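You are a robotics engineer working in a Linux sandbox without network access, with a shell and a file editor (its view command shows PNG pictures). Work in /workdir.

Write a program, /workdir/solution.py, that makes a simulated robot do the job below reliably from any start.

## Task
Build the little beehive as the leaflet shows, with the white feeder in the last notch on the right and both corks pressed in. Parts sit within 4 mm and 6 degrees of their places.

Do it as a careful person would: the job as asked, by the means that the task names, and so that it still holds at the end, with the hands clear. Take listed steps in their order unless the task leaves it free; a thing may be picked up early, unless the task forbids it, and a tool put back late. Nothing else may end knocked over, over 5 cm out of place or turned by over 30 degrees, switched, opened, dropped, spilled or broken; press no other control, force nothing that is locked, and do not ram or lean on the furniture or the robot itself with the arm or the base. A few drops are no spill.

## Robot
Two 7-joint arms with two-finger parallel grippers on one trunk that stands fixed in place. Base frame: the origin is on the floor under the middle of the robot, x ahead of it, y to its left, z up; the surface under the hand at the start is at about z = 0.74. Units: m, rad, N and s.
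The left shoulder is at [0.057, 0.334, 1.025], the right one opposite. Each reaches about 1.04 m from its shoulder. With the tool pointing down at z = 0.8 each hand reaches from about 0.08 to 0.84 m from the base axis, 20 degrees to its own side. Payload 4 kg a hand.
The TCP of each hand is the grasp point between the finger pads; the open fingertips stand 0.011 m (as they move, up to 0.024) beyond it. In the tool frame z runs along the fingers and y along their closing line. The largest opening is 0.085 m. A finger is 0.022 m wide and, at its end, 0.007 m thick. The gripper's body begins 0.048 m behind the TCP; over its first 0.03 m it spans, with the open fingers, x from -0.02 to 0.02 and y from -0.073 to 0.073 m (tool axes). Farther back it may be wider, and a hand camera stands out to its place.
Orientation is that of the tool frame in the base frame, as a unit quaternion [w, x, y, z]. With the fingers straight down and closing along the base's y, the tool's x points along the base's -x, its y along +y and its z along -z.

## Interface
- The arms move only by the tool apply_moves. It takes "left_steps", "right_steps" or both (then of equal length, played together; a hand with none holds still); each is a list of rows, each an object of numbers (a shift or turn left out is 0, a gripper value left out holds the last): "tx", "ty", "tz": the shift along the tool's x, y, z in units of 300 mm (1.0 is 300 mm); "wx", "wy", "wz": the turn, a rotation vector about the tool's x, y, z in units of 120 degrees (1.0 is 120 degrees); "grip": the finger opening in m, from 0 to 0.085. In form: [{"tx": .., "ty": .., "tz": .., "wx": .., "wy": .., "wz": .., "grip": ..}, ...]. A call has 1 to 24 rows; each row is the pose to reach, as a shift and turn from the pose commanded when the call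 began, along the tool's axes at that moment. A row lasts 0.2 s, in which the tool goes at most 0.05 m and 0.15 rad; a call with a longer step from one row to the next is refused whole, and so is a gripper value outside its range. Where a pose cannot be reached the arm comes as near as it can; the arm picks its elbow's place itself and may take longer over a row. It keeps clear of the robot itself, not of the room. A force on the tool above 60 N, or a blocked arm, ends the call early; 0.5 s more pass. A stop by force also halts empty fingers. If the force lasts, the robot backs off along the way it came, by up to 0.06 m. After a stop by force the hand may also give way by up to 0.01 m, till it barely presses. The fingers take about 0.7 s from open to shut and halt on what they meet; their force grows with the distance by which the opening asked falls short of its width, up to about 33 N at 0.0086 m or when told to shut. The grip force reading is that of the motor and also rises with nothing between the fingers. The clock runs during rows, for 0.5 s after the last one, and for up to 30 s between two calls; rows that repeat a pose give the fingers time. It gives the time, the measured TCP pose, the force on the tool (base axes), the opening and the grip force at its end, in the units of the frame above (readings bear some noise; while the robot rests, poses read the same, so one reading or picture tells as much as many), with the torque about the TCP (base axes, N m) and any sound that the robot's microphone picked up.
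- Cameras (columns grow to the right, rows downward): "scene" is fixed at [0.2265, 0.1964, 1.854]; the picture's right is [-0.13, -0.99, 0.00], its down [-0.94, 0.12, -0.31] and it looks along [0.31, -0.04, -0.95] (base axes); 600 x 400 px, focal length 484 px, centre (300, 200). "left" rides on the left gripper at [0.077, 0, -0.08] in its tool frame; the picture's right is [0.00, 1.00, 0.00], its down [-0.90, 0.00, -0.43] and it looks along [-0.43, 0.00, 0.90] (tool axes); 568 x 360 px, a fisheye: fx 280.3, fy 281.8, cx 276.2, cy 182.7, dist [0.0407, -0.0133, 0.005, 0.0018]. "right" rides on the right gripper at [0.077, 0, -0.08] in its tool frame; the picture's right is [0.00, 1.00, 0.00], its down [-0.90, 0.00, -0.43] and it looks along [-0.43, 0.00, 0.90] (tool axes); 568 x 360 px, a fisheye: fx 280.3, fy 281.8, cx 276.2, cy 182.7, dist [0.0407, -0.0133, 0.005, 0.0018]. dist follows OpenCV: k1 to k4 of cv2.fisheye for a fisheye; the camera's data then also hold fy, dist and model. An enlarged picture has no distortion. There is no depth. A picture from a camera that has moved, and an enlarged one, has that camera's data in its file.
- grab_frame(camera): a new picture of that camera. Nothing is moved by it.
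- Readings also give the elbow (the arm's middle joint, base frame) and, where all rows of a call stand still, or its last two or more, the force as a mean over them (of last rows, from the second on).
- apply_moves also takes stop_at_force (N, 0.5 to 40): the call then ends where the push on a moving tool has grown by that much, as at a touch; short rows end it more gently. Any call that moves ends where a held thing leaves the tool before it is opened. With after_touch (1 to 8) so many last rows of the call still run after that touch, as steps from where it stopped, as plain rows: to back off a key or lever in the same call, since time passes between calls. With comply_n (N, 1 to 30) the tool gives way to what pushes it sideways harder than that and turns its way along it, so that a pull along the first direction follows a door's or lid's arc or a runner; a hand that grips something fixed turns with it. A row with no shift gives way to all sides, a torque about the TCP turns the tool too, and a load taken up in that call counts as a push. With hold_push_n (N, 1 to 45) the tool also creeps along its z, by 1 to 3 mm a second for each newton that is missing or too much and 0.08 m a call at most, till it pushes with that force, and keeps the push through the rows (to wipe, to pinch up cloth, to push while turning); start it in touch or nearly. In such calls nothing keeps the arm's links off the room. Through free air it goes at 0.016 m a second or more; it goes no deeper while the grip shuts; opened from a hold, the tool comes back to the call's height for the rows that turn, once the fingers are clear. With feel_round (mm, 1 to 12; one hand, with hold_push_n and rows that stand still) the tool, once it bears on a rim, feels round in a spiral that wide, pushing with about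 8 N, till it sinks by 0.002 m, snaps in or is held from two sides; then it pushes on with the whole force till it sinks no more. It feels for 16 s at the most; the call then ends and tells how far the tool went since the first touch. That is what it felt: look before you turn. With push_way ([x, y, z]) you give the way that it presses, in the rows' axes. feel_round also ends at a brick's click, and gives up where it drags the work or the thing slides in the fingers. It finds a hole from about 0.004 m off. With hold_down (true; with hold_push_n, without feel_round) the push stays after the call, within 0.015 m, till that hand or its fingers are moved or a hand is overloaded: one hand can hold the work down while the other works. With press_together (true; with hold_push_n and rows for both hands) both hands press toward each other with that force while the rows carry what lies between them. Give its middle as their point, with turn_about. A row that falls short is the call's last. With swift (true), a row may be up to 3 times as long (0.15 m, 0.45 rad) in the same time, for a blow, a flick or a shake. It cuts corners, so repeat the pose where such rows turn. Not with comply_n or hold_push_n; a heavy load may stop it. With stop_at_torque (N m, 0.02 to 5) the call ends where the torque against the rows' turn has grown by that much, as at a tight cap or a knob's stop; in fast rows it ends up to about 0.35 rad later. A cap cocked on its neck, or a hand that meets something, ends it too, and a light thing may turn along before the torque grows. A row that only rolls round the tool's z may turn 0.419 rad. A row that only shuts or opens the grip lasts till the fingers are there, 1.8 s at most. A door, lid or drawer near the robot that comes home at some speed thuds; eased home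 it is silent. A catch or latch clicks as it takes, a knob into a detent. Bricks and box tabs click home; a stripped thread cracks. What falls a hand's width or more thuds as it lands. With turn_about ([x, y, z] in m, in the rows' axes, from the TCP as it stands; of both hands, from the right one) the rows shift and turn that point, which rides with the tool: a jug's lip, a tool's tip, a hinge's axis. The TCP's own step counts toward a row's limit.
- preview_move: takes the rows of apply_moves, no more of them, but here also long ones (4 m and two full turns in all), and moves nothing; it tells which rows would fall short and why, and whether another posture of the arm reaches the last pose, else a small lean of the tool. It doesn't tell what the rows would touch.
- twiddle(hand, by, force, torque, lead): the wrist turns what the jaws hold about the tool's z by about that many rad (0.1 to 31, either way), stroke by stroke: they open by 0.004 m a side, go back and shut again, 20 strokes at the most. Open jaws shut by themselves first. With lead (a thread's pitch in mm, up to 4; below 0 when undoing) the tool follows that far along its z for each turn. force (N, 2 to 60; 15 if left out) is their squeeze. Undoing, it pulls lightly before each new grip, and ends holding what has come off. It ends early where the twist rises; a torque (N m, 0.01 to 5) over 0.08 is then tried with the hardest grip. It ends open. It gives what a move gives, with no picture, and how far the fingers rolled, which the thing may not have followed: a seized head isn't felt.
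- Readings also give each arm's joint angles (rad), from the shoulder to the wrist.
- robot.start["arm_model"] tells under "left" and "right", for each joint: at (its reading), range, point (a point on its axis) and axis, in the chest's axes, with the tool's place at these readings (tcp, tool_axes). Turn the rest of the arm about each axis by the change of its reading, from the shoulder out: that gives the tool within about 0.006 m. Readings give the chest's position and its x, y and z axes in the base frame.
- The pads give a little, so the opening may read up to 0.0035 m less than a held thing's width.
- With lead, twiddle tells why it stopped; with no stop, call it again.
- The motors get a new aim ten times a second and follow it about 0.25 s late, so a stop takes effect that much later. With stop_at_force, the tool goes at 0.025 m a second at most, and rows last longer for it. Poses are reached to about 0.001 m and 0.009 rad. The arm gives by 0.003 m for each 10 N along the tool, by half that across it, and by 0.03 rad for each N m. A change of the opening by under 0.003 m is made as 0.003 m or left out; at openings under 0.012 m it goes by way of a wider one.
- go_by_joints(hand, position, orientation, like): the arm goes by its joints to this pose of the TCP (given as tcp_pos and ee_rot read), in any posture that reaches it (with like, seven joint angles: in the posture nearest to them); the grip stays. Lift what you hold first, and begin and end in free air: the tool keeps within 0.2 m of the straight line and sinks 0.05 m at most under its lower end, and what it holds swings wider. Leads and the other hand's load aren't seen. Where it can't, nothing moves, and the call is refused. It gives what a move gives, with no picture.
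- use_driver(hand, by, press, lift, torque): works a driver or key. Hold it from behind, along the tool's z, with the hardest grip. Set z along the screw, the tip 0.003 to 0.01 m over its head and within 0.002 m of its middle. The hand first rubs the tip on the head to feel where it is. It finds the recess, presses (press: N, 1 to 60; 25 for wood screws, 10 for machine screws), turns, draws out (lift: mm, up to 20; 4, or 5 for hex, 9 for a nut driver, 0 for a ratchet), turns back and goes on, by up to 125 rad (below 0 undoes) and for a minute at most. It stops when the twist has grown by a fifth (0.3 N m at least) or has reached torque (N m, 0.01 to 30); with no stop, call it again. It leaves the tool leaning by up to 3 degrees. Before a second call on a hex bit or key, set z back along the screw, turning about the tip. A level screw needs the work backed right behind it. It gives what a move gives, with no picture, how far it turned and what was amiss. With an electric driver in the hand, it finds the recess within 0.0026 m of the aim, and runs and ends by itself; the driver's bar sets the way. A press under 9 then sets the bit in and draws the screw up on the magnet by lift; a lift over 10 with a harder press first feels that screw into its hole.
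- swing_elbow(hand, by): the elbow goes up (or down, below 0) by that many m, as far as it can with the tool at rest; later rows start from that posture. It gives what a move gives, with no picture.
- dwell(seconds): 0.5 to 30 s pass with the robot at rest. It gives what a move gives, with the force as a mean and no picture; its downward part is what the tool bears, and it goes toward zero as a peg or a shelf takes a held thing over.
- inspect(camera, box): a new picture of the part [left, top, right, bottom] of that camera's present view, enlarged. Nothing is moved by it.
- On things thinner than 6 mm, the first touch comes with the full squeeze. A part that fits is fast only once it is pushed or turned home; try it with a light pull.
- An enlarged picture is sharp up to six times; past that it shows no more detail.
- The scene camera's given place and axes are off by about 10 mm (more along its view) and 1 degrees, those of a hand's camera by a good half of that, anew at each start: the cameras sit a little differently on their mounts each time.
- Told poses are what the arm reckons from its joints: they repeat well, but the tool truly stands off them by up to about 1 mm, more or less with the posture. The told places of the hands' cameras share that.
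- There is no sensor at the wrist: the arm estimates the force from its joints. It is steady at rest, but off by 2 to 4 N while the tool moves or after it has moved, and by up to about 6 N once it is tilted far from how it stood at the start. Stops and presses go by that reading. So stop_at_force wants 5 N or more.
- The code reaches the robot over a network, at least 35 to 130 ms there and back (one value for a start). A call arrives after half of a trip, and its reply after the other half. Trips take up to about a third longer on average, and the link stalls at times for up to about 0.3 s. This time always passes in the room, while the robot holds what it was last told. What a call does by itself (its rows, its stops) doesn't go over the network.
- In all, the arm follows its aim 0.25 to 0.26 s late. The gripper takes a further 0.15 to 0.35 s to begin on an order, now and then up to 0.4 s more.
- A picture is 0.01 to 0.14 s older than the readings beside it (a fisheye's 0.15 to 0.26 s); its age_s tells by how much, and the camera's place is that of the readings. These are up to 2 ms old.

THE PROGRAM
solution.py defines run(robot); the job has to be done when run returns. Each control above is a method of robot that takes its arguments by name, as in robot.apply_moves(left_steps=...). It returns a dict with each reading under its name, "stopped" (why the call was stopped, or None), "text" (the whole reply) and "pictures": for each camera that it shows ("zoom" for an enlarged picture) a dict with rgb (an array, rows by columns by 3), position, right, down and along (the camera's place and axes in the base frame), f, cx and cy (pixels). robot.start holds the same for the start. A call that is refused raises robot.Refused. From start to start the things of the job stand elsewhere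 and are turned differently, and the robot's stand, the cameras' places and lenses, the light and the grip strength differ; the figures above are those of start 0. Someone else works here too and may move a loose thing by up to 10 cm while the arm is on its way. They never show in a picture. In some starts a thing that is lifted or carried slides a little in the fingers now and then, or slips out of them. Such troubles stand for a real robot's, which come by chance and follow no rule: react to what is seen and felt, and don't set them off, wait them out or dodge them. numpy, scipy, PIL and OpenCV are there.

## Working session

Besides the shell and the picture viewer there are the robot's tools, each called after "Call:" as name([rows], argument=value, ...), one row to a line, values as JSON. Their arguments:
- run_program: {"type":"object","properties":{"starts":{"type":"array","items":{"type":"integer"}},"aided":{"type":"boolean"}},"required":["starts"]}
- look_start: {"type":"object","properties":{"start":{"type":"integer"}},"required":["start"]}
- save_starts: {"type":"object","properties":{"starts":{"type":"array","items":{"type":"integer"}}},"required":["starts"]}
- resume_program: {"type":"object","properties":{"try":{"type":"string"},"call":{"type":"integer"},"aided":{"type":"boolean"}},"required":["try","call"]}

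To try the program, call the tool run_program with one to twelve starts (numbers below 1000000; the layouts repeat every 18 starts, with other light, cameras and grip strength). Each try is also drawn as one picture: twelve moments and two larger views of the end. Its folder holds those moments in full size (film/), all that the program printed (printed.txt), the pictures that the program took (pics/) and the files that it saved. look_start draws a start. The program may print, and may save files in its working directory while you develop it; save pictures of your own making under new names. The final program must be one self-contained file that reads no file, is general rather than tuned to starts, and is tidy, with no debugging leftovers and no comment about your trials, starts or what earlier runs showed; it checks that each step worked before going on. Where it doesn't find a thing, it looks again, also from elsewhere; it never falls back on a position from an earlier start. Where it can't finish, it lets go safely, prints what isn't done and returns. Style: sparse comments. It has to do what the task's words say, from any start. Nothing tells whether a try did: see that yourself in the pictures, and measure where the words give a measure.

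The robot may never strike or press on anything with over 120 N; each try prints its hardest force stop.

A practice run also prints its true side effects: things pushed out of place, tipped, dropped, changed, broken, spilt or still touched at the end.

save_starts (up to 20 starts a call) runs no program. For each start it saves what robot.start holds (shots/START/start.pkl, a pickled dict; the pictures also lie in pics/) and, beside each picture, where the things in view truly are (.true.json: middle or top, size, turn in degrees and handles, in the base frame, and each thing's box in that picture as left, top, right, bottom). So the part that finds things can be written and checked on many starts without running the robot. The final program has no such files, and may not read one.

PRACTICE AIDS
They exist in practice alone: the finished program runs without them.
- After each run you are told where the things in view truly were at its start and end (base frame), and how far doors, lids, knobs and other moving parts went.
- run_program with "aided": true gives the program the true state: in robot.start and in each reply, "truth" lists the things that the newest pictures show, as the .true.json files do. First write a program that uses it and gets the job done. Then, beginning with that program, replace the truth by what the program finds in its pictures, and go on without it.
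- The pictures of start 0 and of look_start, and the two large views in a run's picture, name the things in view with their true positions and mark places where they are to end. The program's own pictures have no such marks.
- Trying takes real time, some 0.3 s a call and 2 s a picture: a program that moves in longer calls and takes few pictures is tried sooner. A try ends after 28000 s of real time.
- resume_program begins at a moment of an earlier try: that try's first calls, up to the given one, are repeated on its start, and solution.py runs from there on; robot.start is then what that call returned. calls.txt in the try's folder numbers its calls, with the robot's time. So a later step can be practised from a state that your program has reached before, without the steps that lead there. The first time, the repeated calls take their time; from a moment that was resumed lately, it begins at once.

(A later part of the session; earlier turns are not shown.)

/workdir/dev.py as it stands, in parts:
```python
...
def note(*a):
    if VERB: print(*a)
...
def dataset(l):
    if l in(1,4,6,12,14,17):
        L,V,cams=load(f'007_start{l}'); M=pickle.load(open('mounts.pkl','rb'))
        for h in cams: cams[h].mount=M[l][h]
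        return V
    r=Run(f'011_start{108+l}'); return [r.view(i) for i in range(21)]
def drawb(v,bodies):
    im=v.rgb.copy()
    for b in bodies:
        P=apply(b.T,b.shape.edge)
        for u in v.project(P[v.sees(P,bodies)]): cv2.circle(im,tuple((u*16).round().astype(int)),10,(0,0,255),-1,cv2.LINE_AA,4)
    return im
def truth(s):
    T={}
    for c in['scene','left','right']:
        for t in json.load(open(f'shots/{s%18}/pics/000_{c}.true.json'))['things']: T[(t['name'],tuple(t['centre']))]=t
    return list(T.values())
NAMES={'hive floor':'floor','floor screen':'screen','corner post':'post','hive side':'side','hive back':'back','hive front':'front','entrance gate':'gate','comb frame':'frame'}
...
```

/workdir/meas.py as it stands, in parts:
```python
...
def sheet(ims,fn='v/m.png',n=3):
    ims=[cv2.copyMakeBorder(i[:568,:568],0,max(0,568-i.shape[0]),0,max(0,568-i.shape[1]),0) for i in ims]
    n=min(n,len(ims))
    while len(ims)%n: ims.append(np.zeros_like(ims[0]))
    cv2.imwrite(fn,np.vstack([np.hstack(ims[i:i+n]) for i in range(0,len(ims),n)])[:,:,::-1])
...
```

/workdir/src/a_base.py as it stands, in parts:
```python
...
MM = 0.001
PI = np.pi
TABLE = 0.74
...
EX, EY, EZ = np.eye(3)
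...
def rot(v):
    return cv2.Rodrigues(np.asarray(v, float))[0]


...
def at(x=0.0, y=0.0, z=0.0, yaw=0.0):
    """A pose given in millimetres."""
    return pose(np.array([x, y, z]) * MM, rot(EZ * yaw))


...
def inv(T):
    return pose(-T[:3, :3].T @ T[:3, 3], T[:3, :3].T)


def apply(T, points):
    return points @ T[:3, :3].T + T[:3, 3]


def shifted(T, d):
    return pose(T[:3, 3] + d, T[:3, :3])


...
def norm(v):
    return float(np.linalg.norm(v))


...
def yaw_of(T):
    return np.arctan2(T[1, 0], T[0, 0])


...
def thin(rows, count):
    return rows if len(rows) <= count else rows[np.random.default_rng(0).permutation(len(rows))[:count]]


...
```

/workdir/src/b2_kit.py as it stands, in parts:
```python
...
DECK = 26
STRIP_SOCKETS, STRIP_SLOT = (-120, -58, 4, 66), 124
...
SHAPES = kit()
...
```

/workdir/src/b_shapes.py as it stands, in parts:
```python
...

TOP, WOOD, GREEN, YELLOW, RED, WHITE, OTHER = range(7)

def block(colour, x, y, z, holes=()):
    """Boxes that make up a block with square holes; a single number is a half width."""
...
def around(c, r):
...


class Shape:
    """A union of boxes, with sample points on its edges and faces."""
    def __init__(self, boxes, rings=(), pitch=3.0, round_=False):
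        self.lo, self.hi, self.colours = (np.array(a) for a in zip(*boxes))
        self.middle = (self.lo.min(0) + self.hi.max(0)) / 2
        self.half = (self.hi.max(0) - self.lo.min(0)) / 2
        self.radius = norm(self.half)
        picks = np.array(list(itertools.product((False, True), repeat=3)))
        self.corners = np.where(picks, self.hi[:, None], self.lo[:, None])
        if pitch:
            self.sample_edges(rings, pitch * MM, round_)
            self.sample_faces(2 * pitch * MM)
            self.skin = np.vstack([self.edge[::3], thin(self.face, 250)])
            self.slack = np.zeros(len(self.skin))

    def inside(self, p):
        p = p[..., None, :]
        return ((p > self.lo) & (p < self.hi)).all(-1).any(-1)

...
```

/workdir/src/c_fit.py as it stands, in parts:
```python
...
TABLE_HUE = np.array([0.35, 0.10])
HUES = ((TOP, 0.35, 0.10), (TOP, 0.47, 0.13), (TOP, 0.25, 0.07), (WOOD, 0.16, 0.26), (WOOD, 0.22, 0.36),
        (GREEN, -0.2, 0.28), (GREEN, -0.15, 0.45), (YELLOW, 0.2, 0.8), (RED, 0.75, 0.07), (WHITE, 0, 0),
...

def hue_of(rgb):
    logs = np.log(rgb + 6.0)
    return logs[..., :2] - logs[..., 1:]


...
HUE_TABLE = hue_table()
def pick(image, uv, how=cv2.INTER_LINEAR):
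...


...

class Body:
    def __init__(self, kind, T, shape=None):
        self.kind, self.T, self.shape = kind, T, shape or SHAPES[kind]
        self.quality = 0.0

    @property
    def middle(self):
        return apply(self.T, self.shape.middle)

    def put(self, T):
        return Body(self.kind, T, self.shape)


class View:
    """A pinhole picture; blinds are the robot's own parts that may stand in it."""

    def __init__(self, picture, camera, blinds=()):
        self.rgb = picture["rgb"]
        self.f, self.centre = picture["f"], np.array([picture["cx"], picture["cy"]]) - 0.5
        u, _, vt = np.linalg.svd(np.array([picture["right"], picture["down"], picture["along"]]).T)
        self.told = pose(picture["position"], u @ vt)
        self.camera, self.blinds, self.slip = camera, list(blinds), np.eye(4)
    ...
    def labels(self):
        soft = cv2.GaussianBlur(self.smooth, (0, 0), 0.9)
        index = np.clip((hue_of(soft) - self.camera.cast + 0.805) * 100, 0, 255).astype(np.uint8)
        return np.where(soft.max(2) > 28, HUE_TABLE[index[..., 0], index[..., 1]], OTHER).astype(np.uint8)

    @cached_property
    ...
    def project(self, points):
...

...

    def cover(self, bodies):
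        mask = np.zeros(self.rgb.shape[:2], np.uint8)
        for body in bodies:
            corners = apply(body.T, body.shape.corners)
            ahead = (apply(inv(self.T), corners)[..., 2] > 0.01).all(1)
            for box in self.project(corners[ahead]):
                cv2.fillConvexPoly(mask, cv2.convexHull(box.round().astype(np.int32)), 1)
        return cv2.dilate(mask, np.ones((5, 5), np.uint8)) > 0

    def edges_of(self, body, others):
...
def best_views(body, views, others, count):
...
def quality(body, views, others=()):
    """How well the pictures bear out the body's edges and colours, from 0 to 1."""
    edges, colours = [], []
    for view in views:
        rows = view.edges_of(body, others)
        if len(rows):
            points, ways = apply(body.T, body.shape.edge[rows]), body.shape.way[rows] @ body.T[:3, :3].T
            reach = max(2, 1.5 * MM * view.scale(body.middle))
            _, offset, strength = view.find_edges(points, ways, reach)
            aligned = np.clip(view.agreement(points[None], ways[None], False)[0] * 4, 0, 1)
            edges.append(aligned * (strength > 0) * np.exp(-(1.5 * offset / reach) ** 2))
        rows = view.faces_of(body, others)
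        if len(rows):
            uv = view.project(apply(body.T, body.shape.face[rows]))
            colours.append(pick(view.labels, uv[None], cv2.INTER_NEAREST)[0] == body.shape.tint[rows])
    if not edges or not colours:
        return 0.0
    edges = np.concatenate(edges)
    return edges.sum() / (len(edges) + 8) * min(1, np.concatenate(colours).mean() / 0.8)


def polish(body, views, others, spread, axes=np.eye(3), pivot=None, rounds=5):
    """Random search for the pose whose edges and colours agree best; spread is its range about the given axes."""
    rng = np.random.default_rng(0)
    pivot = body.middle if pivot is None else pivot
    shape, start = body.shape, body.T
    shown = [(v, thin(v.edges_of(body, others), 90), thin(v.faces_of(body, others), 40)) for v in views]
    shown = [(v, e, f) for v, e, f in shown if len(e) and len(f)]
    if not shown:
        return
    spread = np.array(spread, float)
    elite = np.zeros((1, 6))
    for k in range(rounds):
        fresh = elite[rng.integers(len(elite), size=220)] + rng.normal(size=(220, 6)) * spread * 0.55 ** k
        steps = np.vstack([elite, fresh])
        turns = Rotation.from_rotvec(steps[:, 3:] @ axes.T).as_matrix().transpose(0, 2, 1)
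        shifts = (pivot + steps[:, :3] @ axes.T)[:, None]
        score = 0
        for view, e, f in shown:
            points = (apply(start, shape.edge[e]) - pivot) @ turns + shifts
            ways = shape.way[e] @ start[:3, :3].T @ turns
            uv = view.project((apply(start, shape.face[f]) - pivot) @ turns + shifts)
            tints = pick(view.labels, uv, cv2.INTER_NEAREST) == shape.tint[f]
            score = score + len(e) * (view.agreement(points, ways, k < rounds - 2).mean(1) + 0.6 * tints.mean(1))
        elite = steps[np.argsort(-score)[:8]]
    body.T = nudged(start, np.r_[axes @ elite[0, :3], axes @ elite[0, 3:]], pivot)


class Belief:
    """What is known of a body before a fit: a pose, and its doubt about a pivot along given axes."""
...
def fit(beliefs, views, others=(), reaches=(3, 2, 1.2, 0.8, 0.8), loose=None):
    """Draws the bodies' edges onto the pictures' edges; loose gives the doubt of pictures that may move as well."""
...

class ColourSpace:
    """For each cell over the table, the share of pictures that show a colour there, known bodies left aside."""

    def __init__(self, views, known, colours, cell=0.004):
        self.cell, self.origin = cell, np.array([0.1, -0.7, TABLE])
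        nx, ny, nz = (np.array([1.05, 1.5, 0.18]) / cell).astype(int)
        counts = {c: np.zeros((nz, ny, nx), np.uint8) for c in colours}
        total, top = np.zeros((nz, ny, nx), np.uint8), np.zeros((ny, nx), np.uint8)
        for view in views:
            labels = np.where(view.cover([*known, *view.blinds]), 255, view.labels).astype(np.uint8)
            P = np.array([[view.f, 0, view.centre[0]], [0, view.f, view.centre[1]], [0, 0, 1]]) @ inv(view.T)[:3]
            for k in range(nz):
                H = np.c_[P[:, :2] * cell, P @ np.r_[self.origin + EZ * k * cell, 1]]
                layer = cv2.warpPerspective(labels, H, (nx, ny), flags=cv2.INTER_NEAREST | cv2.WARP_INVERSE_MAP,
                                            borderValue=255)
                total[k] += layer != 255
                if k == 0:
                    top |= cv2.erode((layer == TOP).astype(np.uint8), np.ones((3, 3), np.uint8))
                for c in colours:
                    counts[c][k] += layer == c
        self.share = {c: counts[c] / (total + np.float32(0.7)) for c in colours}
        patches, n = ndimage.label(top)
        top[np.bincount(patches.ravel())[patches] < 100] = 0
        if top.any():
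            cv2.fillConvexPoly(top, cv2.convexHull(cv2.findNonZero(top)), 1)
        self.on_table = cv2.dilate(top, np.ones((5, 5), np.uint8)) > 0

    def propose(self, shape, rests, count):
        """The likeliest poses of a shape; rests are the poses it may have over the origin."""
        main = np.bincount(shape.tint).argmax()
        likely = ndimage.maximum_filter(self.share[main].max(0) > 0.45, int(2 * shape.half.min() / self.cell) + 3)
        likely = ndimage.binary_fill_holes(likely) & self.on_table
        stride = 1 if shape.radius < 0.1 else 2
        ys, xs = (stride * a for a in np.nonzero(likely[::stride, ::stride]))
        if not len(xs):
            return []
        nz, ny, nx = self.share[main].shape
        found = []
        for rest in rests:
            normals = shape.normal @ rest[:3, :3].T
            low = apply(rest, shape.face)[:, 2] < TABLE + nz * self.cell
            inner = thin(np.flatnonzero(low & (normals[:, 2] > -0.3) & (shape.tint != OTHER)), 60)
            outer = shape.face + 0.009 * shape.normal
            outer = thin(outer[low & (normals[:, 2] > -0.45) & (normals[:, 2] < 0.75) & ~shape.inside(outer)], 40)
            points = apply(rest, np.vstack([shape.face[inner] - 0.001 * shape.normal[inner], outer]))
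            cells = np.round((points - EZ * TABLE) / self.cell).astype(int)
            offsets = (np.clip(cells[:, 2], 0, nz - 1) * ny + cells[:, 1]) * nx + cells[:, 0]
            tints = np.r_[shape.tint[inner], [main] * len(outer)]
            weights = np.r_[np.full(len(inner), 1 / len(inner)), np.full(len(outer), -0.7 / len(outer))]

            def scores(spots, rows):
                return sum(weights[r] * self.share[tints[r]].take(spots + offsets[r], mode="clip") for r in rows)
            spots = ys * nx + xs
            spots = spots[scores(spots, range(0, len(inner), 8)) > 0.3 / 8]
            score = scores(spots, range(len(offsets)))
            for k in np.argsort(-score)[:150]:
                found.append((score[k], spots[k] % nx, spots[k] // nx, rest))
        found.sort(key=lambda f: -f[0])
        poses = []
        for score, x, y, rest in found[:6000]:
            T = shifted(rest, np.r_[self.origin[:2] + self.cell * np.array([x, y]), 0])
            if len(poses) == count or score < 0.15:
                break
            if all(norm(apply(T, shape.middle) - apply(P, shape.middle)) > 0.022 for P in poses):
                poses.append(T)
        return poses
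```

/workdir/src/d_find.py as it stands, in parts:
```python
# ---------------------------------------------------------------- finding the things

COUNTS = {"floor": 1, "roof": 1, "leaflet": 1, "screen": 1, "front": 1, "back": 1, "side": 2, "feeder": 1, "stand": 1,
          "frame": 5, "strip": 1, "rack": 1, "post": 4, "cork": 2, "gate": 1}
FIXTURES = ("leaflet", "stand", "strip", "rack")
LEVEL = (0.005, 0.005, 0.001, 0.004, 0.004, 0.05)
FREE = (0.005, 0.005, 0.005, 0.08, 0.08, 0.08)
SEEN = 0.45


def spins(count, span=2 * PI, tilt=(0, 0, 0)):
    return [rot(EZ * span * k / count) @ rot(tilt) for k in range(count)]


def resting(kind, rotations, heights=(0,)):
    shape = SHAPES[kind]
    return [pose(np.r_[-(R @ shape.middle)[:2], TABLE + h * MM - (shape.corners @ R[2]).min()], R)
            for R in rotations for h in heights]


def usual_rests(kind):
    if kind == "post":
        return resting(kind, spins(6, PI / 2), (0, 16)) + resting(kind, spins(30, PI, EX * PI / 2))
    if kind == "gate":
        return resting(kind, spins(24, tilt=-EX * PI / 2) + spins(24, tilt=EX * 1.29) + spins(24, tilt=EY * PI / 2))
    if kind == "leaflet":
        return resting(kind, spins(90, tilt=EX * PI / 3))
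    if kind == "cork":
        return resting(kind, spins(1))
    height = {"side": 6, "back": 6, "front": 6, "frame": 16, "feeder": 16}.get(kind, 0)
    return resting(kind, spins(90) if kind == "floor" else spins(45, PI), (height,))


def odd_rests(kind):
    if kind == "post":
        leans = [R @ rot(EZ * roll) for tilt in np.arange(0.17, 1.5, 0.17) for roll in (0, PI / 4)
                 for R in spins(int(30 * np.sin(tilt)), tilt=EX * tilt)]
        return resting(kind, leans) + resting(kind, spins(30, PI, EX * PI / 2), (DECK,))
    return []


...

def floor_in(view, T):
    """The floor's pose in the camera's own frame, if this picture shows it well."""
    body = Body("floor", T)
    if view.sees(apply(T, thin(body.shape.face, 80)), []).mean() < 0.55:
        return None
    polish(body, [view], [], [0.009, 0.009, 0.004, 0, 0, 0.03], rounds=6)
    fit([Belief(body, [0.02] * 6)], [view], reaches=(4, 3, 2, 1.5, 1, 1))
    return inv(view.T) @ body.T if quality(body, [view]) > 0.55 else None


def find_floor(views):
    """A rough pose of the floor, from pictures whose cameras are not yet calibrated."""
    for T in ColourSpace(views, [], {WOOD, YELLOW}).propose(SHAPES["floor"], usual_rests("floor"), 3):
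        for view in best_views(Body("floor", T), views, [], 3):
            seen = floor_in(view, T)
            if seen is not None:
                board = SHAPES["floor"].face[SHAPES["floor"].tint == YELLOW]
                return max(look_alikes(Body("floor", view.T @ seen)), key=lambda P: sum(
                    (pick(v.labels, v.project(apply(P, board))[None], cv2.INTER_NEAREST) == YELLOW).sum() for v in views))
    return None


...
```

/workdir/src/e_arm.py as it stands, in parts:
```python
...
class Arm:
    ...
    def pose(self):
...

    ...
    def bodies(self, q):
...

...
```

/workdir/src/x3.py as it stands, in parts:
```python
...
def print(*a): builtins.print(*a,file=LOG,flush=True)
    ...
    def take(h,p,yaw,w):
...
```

View /workdir/v/m.png

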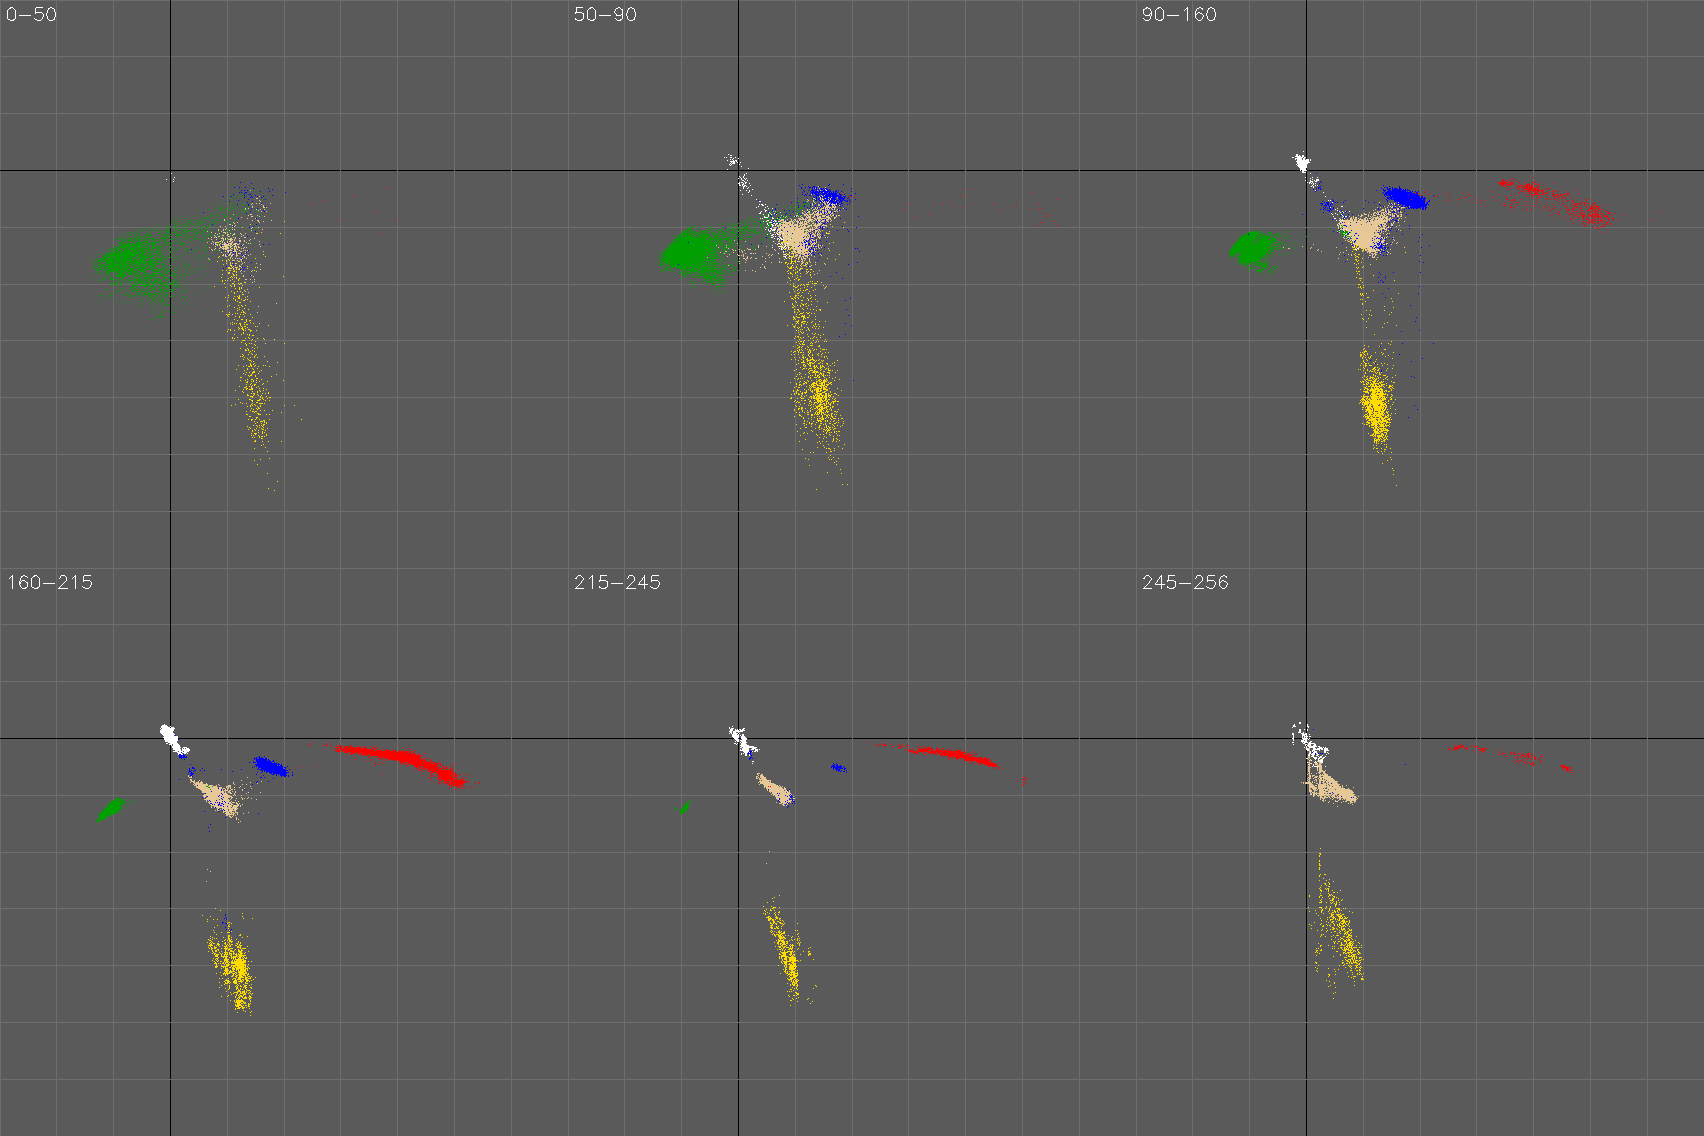

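```bash
cd /workdir; python3 - <<'E'
p='src/b_shapes.py'; s=open(p).read()
s=s.replace("TOP, WOOD, GREEN, YELLOW, RED, WHITE, OTHER = range(7)","TOP, WOOD, GREEN, YELLOW, RED, WHITE, OTHER = (1 << k for k in range(7))\nANY = WOOD | GREEN | YELLOW | RED | WHITE | OTHER")
s=s.replace('''        self.middle = (self.lo.min(0) + self.hi.max(0)) / 2
        self.half = (self.hi.max(0) - self.lo.min(0)) / 2
        self.radius = norm(self.half)
        picks = np.array(list(itertools.product((False, True), repeat=3)))
        self.corners = np.where(picks, self.hi[:, None], self.lo[:, None])
''','''        picks = np.array(list(itertools.product((False, True), repeat=3)))
        self.bound(np.where(picks, self.hi[:, None], self.lo[:, None]))
''')
s=s.replace('''    def inside(self, p):
''','''    def bound(self, corners):
        lo, hi = corners.min((0, 1)), corners.max((0, 1))
        self.corners, self.middle, self.half, self.radius = corners, (lo + hi) / 2, (hi - lo) / 2, norm(hi - lo) / 2

    @cached_property
    def outward(self):
        """Which face points have nothing of the shape in front of them."""
        return ~np.any([self.inside(self.face + far * self.normal) for far in np.arange(0.002, 0.05, 0.0035)], axis=0)

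    def inside(self, p):
''',1)
s+='''class Group(Shape):
    """Bodies that move as one, in the frame of the first."""

    def __init__(self, bodies):
        self.members = [b.put(inv(bodies[0].T) @ b.T) for b in bodies]
        corners, self.edge, self.face = (np.concatenate([apply(m.T, getattr(m.shape, name)) for m in self.members])
                                         for name in ("corners", "edge", "face"))
        self.way, self.normal = (np.concatenate([getattr(m.shape, name) @ m.T[:3, :3].T for m in self.members])
                                 for name in ("way", "normal"))
        self.tint = np.concatenate([m.shape.tint for m in self.members])
        self.bound(corners)

    def inside(self, p):
        return np.any([m.shape.inside(apply(inv(m.T), p)) for m in self.members], axis=0)

    def hides(self, eye, points, grow=0.0):
        hit = np.zeros(len(points), bool)
        for m in self.members[::-1]:
            hit[~hit] = m.shape.hides(apply(inv(m.T), eye), apply(inv(m.T), points[~hit]), grow)
        return hit


class Body:
    def __init__(self, kind, T, shape=None):
        self.kind, self.T, self.shape = kind, T, shape or SHAPES[kind]
        self.quality = 0.0

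    @property
    def middle(self):
        return apply(self.T, self.shape.middle)

    @property
    def bottom(self):
        return apply(self.T, self.shape.corners)[..., 2].min()

    def put(self, T):
        return Body(self.kind, T, self.shape)


def joined(bodies):
    return Body(bodies[0].kind, bodies[0].T, Group(bodies) if len(bodies) > 1 else bodies[0].shape)


def carry(bodies, T):
    """Moves the first body to a pose, and the others with it."""
    change = T @ inv(bodies[0].T)
    for body in bodies:
        body.T = change @ body.T


'''
open(p,'w').write(s)
p='src/c_fit.py'; s=open(p).read()
a=s.index("HUES = ("); b=s.index("def hue_of")
s=s[:a]+'''HUES = ((TOP, 0.35, 0.10), (TOP, 0.29, 0.07), (WOOD, 0.2, 0.23), (WOOD, 0.11, 0.16), (GREEN, -0.17, 0.28),
        (YELLOW, 0.2, 0.62), (YELLOW, 0.05, 0.5), (RED, 0.62, 0.05), (WHITE, 0, 0), (OTHER, -0.3, -0.03))


'''+s[b:]
a=s.index("class Body"); b=s.index("class View")
s=s[:a]+s[b:]
s=s.replace('''        return np.where(soft.max(2) > 28, HUE_TABLE[index[..., 0], index[..., 1]], OTHER).astype(np.uint8)
''','''        labels = HUE_TABLE[index[..., 0], index[..., 1]]
        labels[soft.max(2) < 22] = OTHER
        labels[(soft[..., 1] > 243) & (soft[..., 2] > 215)] = WOOD | WHITE
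        return labels
''')
s=s.replace('''    def cover(self, bodies):
        mask = np.zeros(self.rgb.shape[:2], np.uint8)
        for body in bodies:
            corners = apply(body.T, body.shape.corners)
            ahead = (apply(inv(self.T), corners)[..., 2] > 0.01).all(1)
            for box in self.project(corners[ahead]):
                cv2.fillConvexPoly(mask, cv2.convexHull(box.round().astype(np.int32)), 1)
        return cv2.dilate(mask, np.ones((5, 5), np.uint8)) > 0
''','''    def cover(self, body):
        mask = np.zeros(self.rgb.shape[:2], np.uint8)
        corners = apply(body.T, body.shape.corners)
        ahead = (apply(inv(self.T), corners)[..., 2] > 0.01).all(1)
        for box in self.project(corners[ahead]):
            cv2.fillConvexPoly(mask, cv2.convexHull(box.round().astype(np.int32)), 255)
        return cv2.dilate(mask, np.ones((5, 5), np.uint8))

    def unexplained(self, bodies):
        """The labels, with 0 where the bodies or the robot account for them."""
        taken = np.zeros_like(self.labels)
        for body in bodies:
            taken |= self.cover(body) & np.uint8(np.bitwise_or.reduce(body.shape.tint) | OTHER)
        for blind in self.blinds:
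            taken |= self.cover(blind)
        return self.labels * (self.labels & taken == 0)

    def tinted(self, points, tints):
        return pick(self.labels, self.project(points), cv2.INTER_NEAREST) & tints > 0
''')
s=s.replace('''            uv = view.project(apply(body.T, body.shape.face[rows]))
            colours.append(pick(view.labels, uv[None], cv2.INTER_NEAREST)[0] == body.shape.tint[rows])
''','''            colours.append(view.tinted(apply(body.T, body.shape.face[None, rows]), body.shape.tint[rows])[0])
''')
s=s.replace('''            uv = view.project((apply(start, shape.face[f]) - pivot) @ turns + shifts)
            tints = pick(view.labels, uv, cv2.INTER_NEAREST) == shape.tint[f]
''','''            tints = view.tinted((apply(start, shape.face[f]) - pivot) @ turns + shifts, shape.tint[f])
''')
s=s.replace("pivot=None, rounds=5):","pivot=None, rounds=5, first=200):")
s=s.replace('''        fresh = elite[rng.integers(len(elite), size=220)] + rng.normal(size=(220, 6)) * spread * 0.55 ** k
''','''        count = 160 if k else first
        fresh = elite[rng.integers(len(elite), size=count)] + rng.normal(size=(count, 6)) * spread * 0.5 ** k
''')
a=s.index("class ColourSpace")
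s=s[:a]+'''class ColourSpace:
    """For each cell over the table, the share of pictures that show a colour there, known bodies left aside."""

    def __init__(self, views, known, colours, cell=0.004):
        self.cell, self.origin = cell, np.array([0.1, -0.75, TABLE])
        nx, ny, nz = (np.array([1.05, 1.55, 0.18]) / cell).astype(int)
        counts = {c: np.zeros((nz, ny, nx), np.uint8) for c in colours}
        total, top = np.zeros((nz, ny, nx), np.uint8), np.zeros((ny, nx), np.uint8)
        for view in views:
            labels = view.unexplained(known)
            P = np.array([[view.f, 0, view.centre[0]], [0, view.f, view.centre[1]], [0, 0, 1]]) @ inv(view.T)[:3]
            for k in range(nz):
                H = np.c_[P[:, :2] * cell, P @ np.r_[self.origin + EZ * k * cell, 1]]
                layer = cv2.warpPerspective(labels, H, (nx, ny), flags=cv2.INTER_NEAREST | cv2.WARP_INVERSE_MAP)
                total[k] += layer > 0
                for c in colours:
                    counts[c][k] += layer & c > 0
                if k == 0:
                    top |= cv2.erode(layer & TOP, np.ones((3, 3), np.uint8))
        self.share = {c: counts[c] / (total + np.float32(0.7)) for c in colours}
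        patches = ndimage.label(top)[0]
        top[np.bincount(patches.ravel())[patches] * cell ** 2 < 0.002] = 0
        if top.any():
            cv2.fillConvexPoly(top, cv2.convexHull(cv2.findNonZero(top)), 1)
        self.inland = ndimage.distance_transform_edt(top) * cell

    def spots(self, mask):
        return self.origin + self.cell * np.c_[np.argwhere(mask)[:, ::-1], np.zeros(mask.sum())]

    def propose(self, shape, rests, count):
        """The likeliest poses of a shape; rests are the poses it may have over the origin."""
        main = np.bincount(shape.tint[shape.outward]).argmax()
        nz, ny, nx = self.share[main].shape
        likely = ndimage.maximum_filter(self.share[main].max(0) > 0.45, int(2 * shape.half.min() / self.cell) + 3)
        likely = ndimage.binary_fill_holes(likely) & (self.inland > 0)
        stride = 1 if shape.radius < 0.12 else 2
        ys, xs = (stride * a for a in np.nonzero(likely[::stride, ::stride]))
        found = []
        for rest in rests:
            rise = shape.normal @ rest[2, :3]
            usable = shape.outward & (rise > -0.3) & (apply(rest, shape.face)[:, 2] < TABLE + nz * self.cell)
            inner = thin(np.flatnonzero(usable & (shape.tint != OTHER)), 160)
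            outer = thin(np.flatnonzero(usable & (rise < 0.75)), 100)
            points = apply(rest, np.vstack([(shape.face - 0.001 * shape.normal)[inner],
                                            (shape.face + 0.009 * shape.normal)[outer]]))
            cells = np.round((points - EZ * TABLE) / self.cell).astype(int)
            offsets = (np.clip(cells[:, 2], 0, nz - 1) * ny + cells[:, 1]) * nx + cells[:, 0]
            tints = np.r_[shape.tint[inner], [main] * len(outer)]
            weights = np.r_[np.full(len(inner), 1 / len(inner)), np.full(len(outer), -0.7 / len(outer))]
            spots = ys * nx + xs
            for step, kept in ((12, 2500), (4, 400), (1, 150)):
                score = sum(weights[r] * self.share[tints[r]].take(spots + offsets[r], mode="clip")
                            for r in range(0, len(offsets), step))
                order = np.argsort(-score)[:kept]
                spots, score = spots[order], score[order]
            found += [(merit, spot % nx, spot // nx, rest) for merit, spot in zip(score, spots) if merit > 0.12]
        poses, middles = [], np.full((1, 3), 9.0)
        for _, x, y, rest in sorted(found, key=lambda f: -f[0])[:6000]:
            T = shifted(rest, np.r_[self.origin[:2] + self.cell * np.array([x, y]), 0])
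            if np.linalg.norm(middles - apply(T, shape.middle), axis=1).min() > max(0.02, 0.25 * shape.radius):
                poses.append(T)
                middles = np.vstack([middles, apply(T, shape.middle)])
                if len(poses) == count:
                    break
        return poses


'''
open(p,'w').write(s)
p='src/d_find.py'; s=open(p).read()
tail=s[s.index("def floor_in"):]
tail=tail.replace('''key=lambda P: sum(
                    (pick(v.labels, v.project(apply(P, board))[None], cv2.INTER_NEAREST) == YELLOW).sum() for v in views))''','''
                           key=lambda P: sum(v.tinted(apply(P, board)[None], YELLOW).sum() for v in views))''').replace("view.T @ seen)), \n","view.T @ seen)),\n").replace("0, 0, 0.03], rounds=6)","0, 0, 0.03], rounds=6, first=900)")
s='''# ---------------------------------------------------------------- finding the things

COUNTS = {"floor": 1, "roof": 1, "screen": 1, "stand": 1, "feeder": 1, "frame": 5, "front": 1, "rack": 1, "back": 1,
          "side": 2, "strip": 1, "gate": 1, "post": 4, "cork": 2, "leaflet": 1}
WALLS, HANGERS, FIXTURES = ("side", "back", "front"), ("frame", "feeder"), ("stand", "rack", "strip", "leaflet")
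HOLDS = [*(("stand", kind, at(x, 0, 96)) for kind in HANGERS for x in range(-100, 101, 40)),
         *(("rack", kind, at(0, y, 6)) for kind in WALLS for y in (-75, -25, 25, 75)),
         *(("strip", "post", at(x, 0, 30)) for x in STRIP_SOCKETS),
         ("strip", "gate", at(STRIP_SLOT - 1.55, 0, 8, PI / 2))]
LEVEL = (0.005, 0.005, 0.001, 0.004, 0.004, 0.05)
FREE = (0.005, 0.005, 0.005, 0.08, 0.08, 0.08)
SEEN, SURE = 0.48, 0.66


def spins(count, span=2 * PI, tilt=(0, 0, 0)):
    return [rot(EZ * span * k / count) @ rot(tilt) for k in range(count)]


def resting(shape, rotations, height=0):
    return [pose(np.r_[-(R @ shape.middle)[:2], TABLE + height * MM - (shape.corners @ R[2]).min()], R) for R in rotations]


def usual_rests(kind, shape):
    rotations = {"post": spins(6, PI / 2) + spins(30, PI, EX * PI / 2), "cork": spins(1), "floor": spins(90),
                 "gate": spins(24, tilt=-EX * PI / 2) + spins(24, tilt=EX * 1.29) + spins(24, tilt=EY * PI / 2),
                 "leaflet": spins(90, tilt=EX * PI / 3), "stand": spins(90)}.get(kind, spins(45, PI))
    return resting(shape, rotations, 6 if kind in WALLS else 16 if kind in HANGERS else 0)


def odd_rests(kind, shape):
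    if kind not in ("post", "gate"):
        return []
    leans = [R @ roll for tilt in np.arange(0.17, 1.6, 0.17) for R in spins(int(30 * np.sin(tilt)), tilt=EX * tilt)
             for roll in (spins(2, PI / 2) if kind == "post" else spins(2))]
    return resting(shape, leans) + resting(shape, spins(30, tilt=EX * PI / 2), DECK)


def guesses(kind, known):
    """Poses that follow from a known holder, or from the things in it."""
    return ([b.T @ T for holder, part, T in HOLDS if part == kind for b in known if b.kind == holder]
            + [pose([*(b.T @ inv(T))[:2, 3], TABLE], rot(EZ * yaw_of(b.T)))
               for holder, part, T in HOLDS if holder == kind != "strip" for b in known if b.kind == part])


def look_alikes(body):
    """Poses in which the body has much the same outline."""
    def about(R, *point):
        return at(*point) @ pose(R=R) @ inv(at(*point))
    flip = rot(EX * PI)
    if body.kind == "post":
        turns = [F @ pose(R=R) for F in (np.eye(4), about(flip, 0, 0, 60), about(flip, 0, 0, 53)) for R in spins(4)]
    elif body.kind == "gate":
        turns = [about(F @ R, 0, -1.5, 34) for F in (np.eye(3), flip) for R in spins(2)]
    else:
        turns = [pose(R=R) for R in spins(2 if body.kind in ("floor", "front", "strip", "stand") else 1)]
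    return [shifted(body.T @ T, EZ * (body.bottom - body.put(body.T @ T).bottom)) for T in turns]


def belief_in(body, free=False):
    if free:
        return Belief(body, FREE)
    if body.kind in WALLS:
        return Belief(body, (0.005, 0.005, 0.001, 0.08, 0.004, 0.05), body.T[:3, :3], body.T[:3, 3])
    return Belief(body, (0.005, 0.005, 0.001, 0.02, 0.02, 0.08) if body.kind in ("post", "gate") else LEVEL)


def nearby(body, others, far=0.12):
    return [b for b in others if b is not body and norm(b.middle - body.middle) < b.shape.radius + body.shape.radius + far]


def settle(body, views, others, wide=1.0, free=False):
    """Brings a rough pose onto the pictures, and picks the best of its look-alikes."""
    near = nearby(body, others)
    views = best_views(body, views, near, 5)
    body.quality = 0.0
    if not views:
        return body
    shift, swing = wide * max(0.004, 0.06 * body.shape.radius), wide * np.clip(0.006 / body.shape.radius, 0.05, 0.15)
    axes, spread = rot(EZ * yaw_of(body.T)), np.array([shift, shift, 0, 0.07 * (body.kind in WALLS), 0, swing])
    if free:
        axes, spread = body.T[:3, :3], np.array([shift, shift, shift, swing, swing, 0.25])
    elif body.kind == "post" and body.T[2, 2] > 0.9:
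        spread[5] = 0.25
    polish(body, views, near, spread, axes, first=900)
    if quality(body, views, near) < 0.2:
        return body
    trials = [body.put(T) for T in look_alikes(body)]
    for trial in trials:
        if len(trials) > 1:
            polish(trial, views, near, 0.4 * spread, axes, rounds=3)
        fit([belief_in(trial, free)], views, near, (2.5, 1.5, 1.2))
        trial.quality = quality(trial, views, near)
    best = max(trials, key=lambda t: t.quality)
    body.T, body.quality = best.T, best.quality
    return body


def clashes(body, others):
    points = apply(body.T, thin(body.shape.face - 0.002 * body.shape.normal, 150))
    for other in nearby(body, others, 0):
        local = apply(inv(other.T), points)
        alike = other.kind == body.kind or {other.kind, body.kind} <= {*WALLS} or {other.kind, body.kind} <= {*HANGERS}
        if alike and (np.abs(local - other.shape.middle) < other.shape.half).all(1).mean() > 0.15:
            return True
        if other.shape.inside(local).mean() > 0.15:
            return True
    return body.bottom < TABLE - 0.005


def search(kind, count, views, known, shape=None):
    """Finds up to count more things of a kind among the known ones."""
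    shape, trials = shape or SHAPES[kind], []

    def chosen(least):
        found = []
        for trial in sorted(trials, key=lambda t: -t.quality):
            if trial.quality > least and len(found) < count and not clashes(trial, found):
                found.append(trial)
        return found

    def attempt(poses, wide=1.0, free=False):
        for T in poses:
            trial, others = Body(kind, T, shape), known + chosen(SURE)
            if len(chosen(SURE)) < count and not clashes(trial, others if wide < 1 else chosen(SURE)):
                if not clashes(settle(trial, views, others, wide, free), others):
                    trials.append(trial)
    attempt(guesses(kind, known), 0.6)
    for rests in (usual_rests(kind, shape), odd_rests(kind, shape)):
        if rests and len(chosen(SURE)) < count:
            space = ColourSpace(views, known + chosen(SURE), set(shape.tint.tolist()))
            attempt(space.propose(shape, rests, 2 * (count - len(chosen(SURE))) + 3), free=len(rests) > 200)
    note("search", kind, [round(float(t.quality), 2) for t in trials if t.quality])  # DEV
    return chosen(SEEN)


def search_all(views, known):
    """Adds what the pictures show of the missing things to the known ones."""
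    def missing(kind):
        return COUNTS[kind] - sum(b.kind == kind for b in known)
    for kind in [*COUNTS, "rack", "stand", *WALLS, *HANGERS]:
        if kind == "stand" and missing(kind) and missing("frame") == 5 and missing("feeder"):
            hung = [Body("frame" if x < 100 else "feeder", at(x, 0, 96)) for x in range(-100, 101, 40)]
            load = [Body(kind, np.eye(4)), *hung]
            for stand in search(kind, 1, views, known, Group(load)):
                carry(load, stand.T)
                known += load
                for body in hung:
                    if settle(body, views, known, 0.3).quality < SEEN:
                        known.remove(body)
        if missing(kind):
            known += search(kind, missing(kind), views, known)


def survey_ground(views, known):
    """Blocks round whatever else stands on or behind the table, and spots well inside the table's rim."""
    space = ColourSpace(views, known, {TOP, ANY}, 0.008)
    solid = np.cumprod((space.share[TOP] < 0.1) & (space.share[ANY] > 0.5), axis=0)
    heights = ndimage.maximum_filter(ndimage.grey_opening(solid.sum(0) * (space.inland > 0), 4), 3) * space.cell
    lattice = np.zeros(heights.shape, bool)
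    lattice[::3, ::3] = True
    boxes = block(OTHER, (space.spots(space.inland > 0)[:, 0].max() / MM + 10, 1400), 1000, (0, 350))
    for (x, y, _), height in zip(space.spots(lattice & (heights > 0)) / MM, heights[lattice & (heights > 0)]):
        boxes += block(OTHER, around(x, 12), around(y, 12), (0, height / MM))
    return Body("clutter", pose(EZ * TABLE), Shape(boxes, pitch=0)), space.spots(lattice & (space.inland > 0.06))


'''+tail.replace('usual_rests("floor")','usual_rests("floor", SHAPES["floor"])')
open(p,'w').write(s)
E
cat > t6.py <<'E'
exec(open('dev.py').read())
VERB=len(sys.argv)<3
for s in map(int,sys.argv[1:]):
    V=dataset(s); known=[]; t00=time.time(); search_all(V,known)
    out=[f'{k}:'+'/'.join(f'{b.quality*100:.0f}' for b in known if b.kind==k) for k in COUNTS if any(0<b.quality<.62 for b in known if b.kind==k)]
    out+=[f'MISS-{k}' for k,n in COUNTS.items() if sum(b.kind==k for b in known)<n]
    for t in truth(s):
        k=NAMES.get(t['name']); e=[(b.middle-t['centre'])*1000 for b in known if b.kind==k]
        if e and norm(min(e,key=norm))>3: out.append(f"ERR {k} {t['centre']} {min(e,key=norm).round(1)}")
    cl,spots=survey_ground(V,known)
    print(s,f'{time.time()-t00:.0f}s',len(cl.shape.lo),*out,flush=True)
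    pickle.dump(([(b.kind,b.T) for b in known],list(zip(cl.shape.lo,cl.shape.hi,cl.shape.colours)),spots),open(f'v/known{s}.pkl','wb'))
if VERB: sheet([drawb(V[i],known) for i in((3,4,6,11,13,14) if len(V)<21 else(2,4,5,12,14,16))])
E
(python3 t6.py 0 1 2 3 4 5 6 7 8 > v/o1 2>&1 & python3 t6.py 9 10 11 12 13 14 15 16 17 > v/o2 2>&1; wait); cat v/o1 v/o2
```

```text
0 29s 158 back:49 MISS-cork MISS-leaflet ERR back [0.607, 0.345, 0.796] [ 4.4  0.5 -0.1]
1 29s 183 side:68/58 cork:59 MISS-cork MISS-leaflet
2 25s 176 cork:57/53 leaflet:55
3 25s 125 cork:58/52 leaflet:53
4 24s 142 MISS-cork MISS-leaflet
5 29s 148 cork:68/52 MISS-leaflet
6 40s 196 cork:50/50 MISS-leaflet
7 26s 169 feeder:59 cork:55 MISS-cork MISS-leaflet
8 25s 145 side:70/61 cork:58/55 leaflet:59
9 26s 176 cork:58/55 MISS-leaflet
10 26s 118 cork:48 MISS-cork MISS-leaflet
11 28s 203 rack:62 side:72/52 cork:52/51 MISS-leaflet ERR front [0.321, 0.405, 0.796] [5.5 0.7 1. ] ERR side [0.374, 0.408, 0.796] [ 11.  -15.7   0.6]
12 29s 149 gate:50 cork:56 leaflet:52 MISS-feeder MISS-cork
13 40s 160 post:88/68/51 cork:59/57 MISS-post MISS-leaflet ERR post [0.221, 0.367, 0.807] [158.6 135.4   1.4]
14 42s 198 cork:52/51 MISS-rack MISS-leaflet ERR front [0.312, 0.388, 0.796] [ 4.8 -1.4  0.2]
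15 23s 124 feeder:52 cork:54 MISS-cork MISS-leaflet
16 46s 141 cork:57 MISS-post MISS-cork MISS-leaflet ERR post [0.61, 0.605, 0.807] [-66.8 -27.6   0.7]
17 37s 154 frame:61/63/71/73/71 side:77/59 post:78/76/68/61 leaflet:60 MISS-cork
```

```bash
cd /workdir; cat > t7.py <<'E'
exec(open('dev.py').read())
M=pickle.load(open('mounts0.pkl','rb'))
for r in('006_start0','009_start0','008_start0'):
    try: L,V,cams=load(r); print(r,[(i,l['tag']) for i,l in enumerate(L)])
    except Exception as e: print(e)
print(type(M))
E
python3 t7.py
```

```text
006_start0 [(0, 'floor'), (1, 'floor'), (2, 'floor'), (3, 'floor'), (4, 'floor'), (5, 'floor'), (6, 'hole'), (7, 'hole'), (8, 'gate'), (9, 'gate'), (10, 'gate'), (11, 'screen'), (12, 'screen'), (13, 'posttop'), (14, 'post'), (15, 'walls'), (16, 'walls'), (17, 'walls'), (18, 'walls'), (19, 'walls'), (20, 'walls'), (21, 'strip'), (22, 'floor'), (23, 'floor'), (24, 'floor'), (25, 'frames'), (26, 'frames'), (27, 'frames'), (28, 'frames'), (29, 'frames'), (30, 'roof'), (31, 'roof'), (32, 'roof')]
009_start0 [(0, 'grip_side'), (1, 'grip_open'), (2, 'grip40'), (3, 'grip0'), (4, 'held'), (5, 'front'), (6, 'front'), (7, 'front'), (8, 'front'), (9, 'held'), (10, 'post'), (11, 'post'), (12, 'held'), (13, 'cork'), (14, 'held'), (15, 'frame'), (16, 'frame'), (17, 'held'), (18, 'feeder'), (19, 'held'), (20, 'roof'), (21, 'roof')]
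008_start0 [(0, 'grip_open'), (1, 'grip40'), (2, 'grip0'), (3, 'held'), (4, 'front'), (5, 'front'), (6, 'held'), (7, 'post'), (8, 'held'), (9, 'held'), (10, 'frame'), (11, 'held'), (12, 'held'), (13, 'roof')]
<class 'dict'>
```

```bash
cd /workdir; cat > t7.py <<'E'
exec(open('dev.py').read())
L,V,cams=load('009_start0'); ims=[V[12].rgb,V[13].rgb,V[20].rgb]
V=dataset(3); K=[Body(*k) for k in pickle.load(open('v/known3.pkl','rb'))[0]]
for c in [b for b in K if b.kind=='cork']:
    print(c.T[:3,3])
    for v in best_views(c,V,nearby(c,K),3):
        u=v.project(c.middle); z=7; M=np.array([[z,0,284-z*u[0]],[0,z,284-z*u[1]]]); im=cv2.warpAffine(v.rgb,M,(568,568),flags=cv2.INTER_CUBIC)
        for p in v.project(apply(c.T,c.shape.edge)): cv2.circle(im,tuple(((p-u)*z+284).astype(int)),2,(0,0,255),-1)
        ims.append(im)
sheet(ims)
E
python3 t7.py
```

```text
[ 0.41 -0.1   0.74]
[0.39 0.33 0.74]
```

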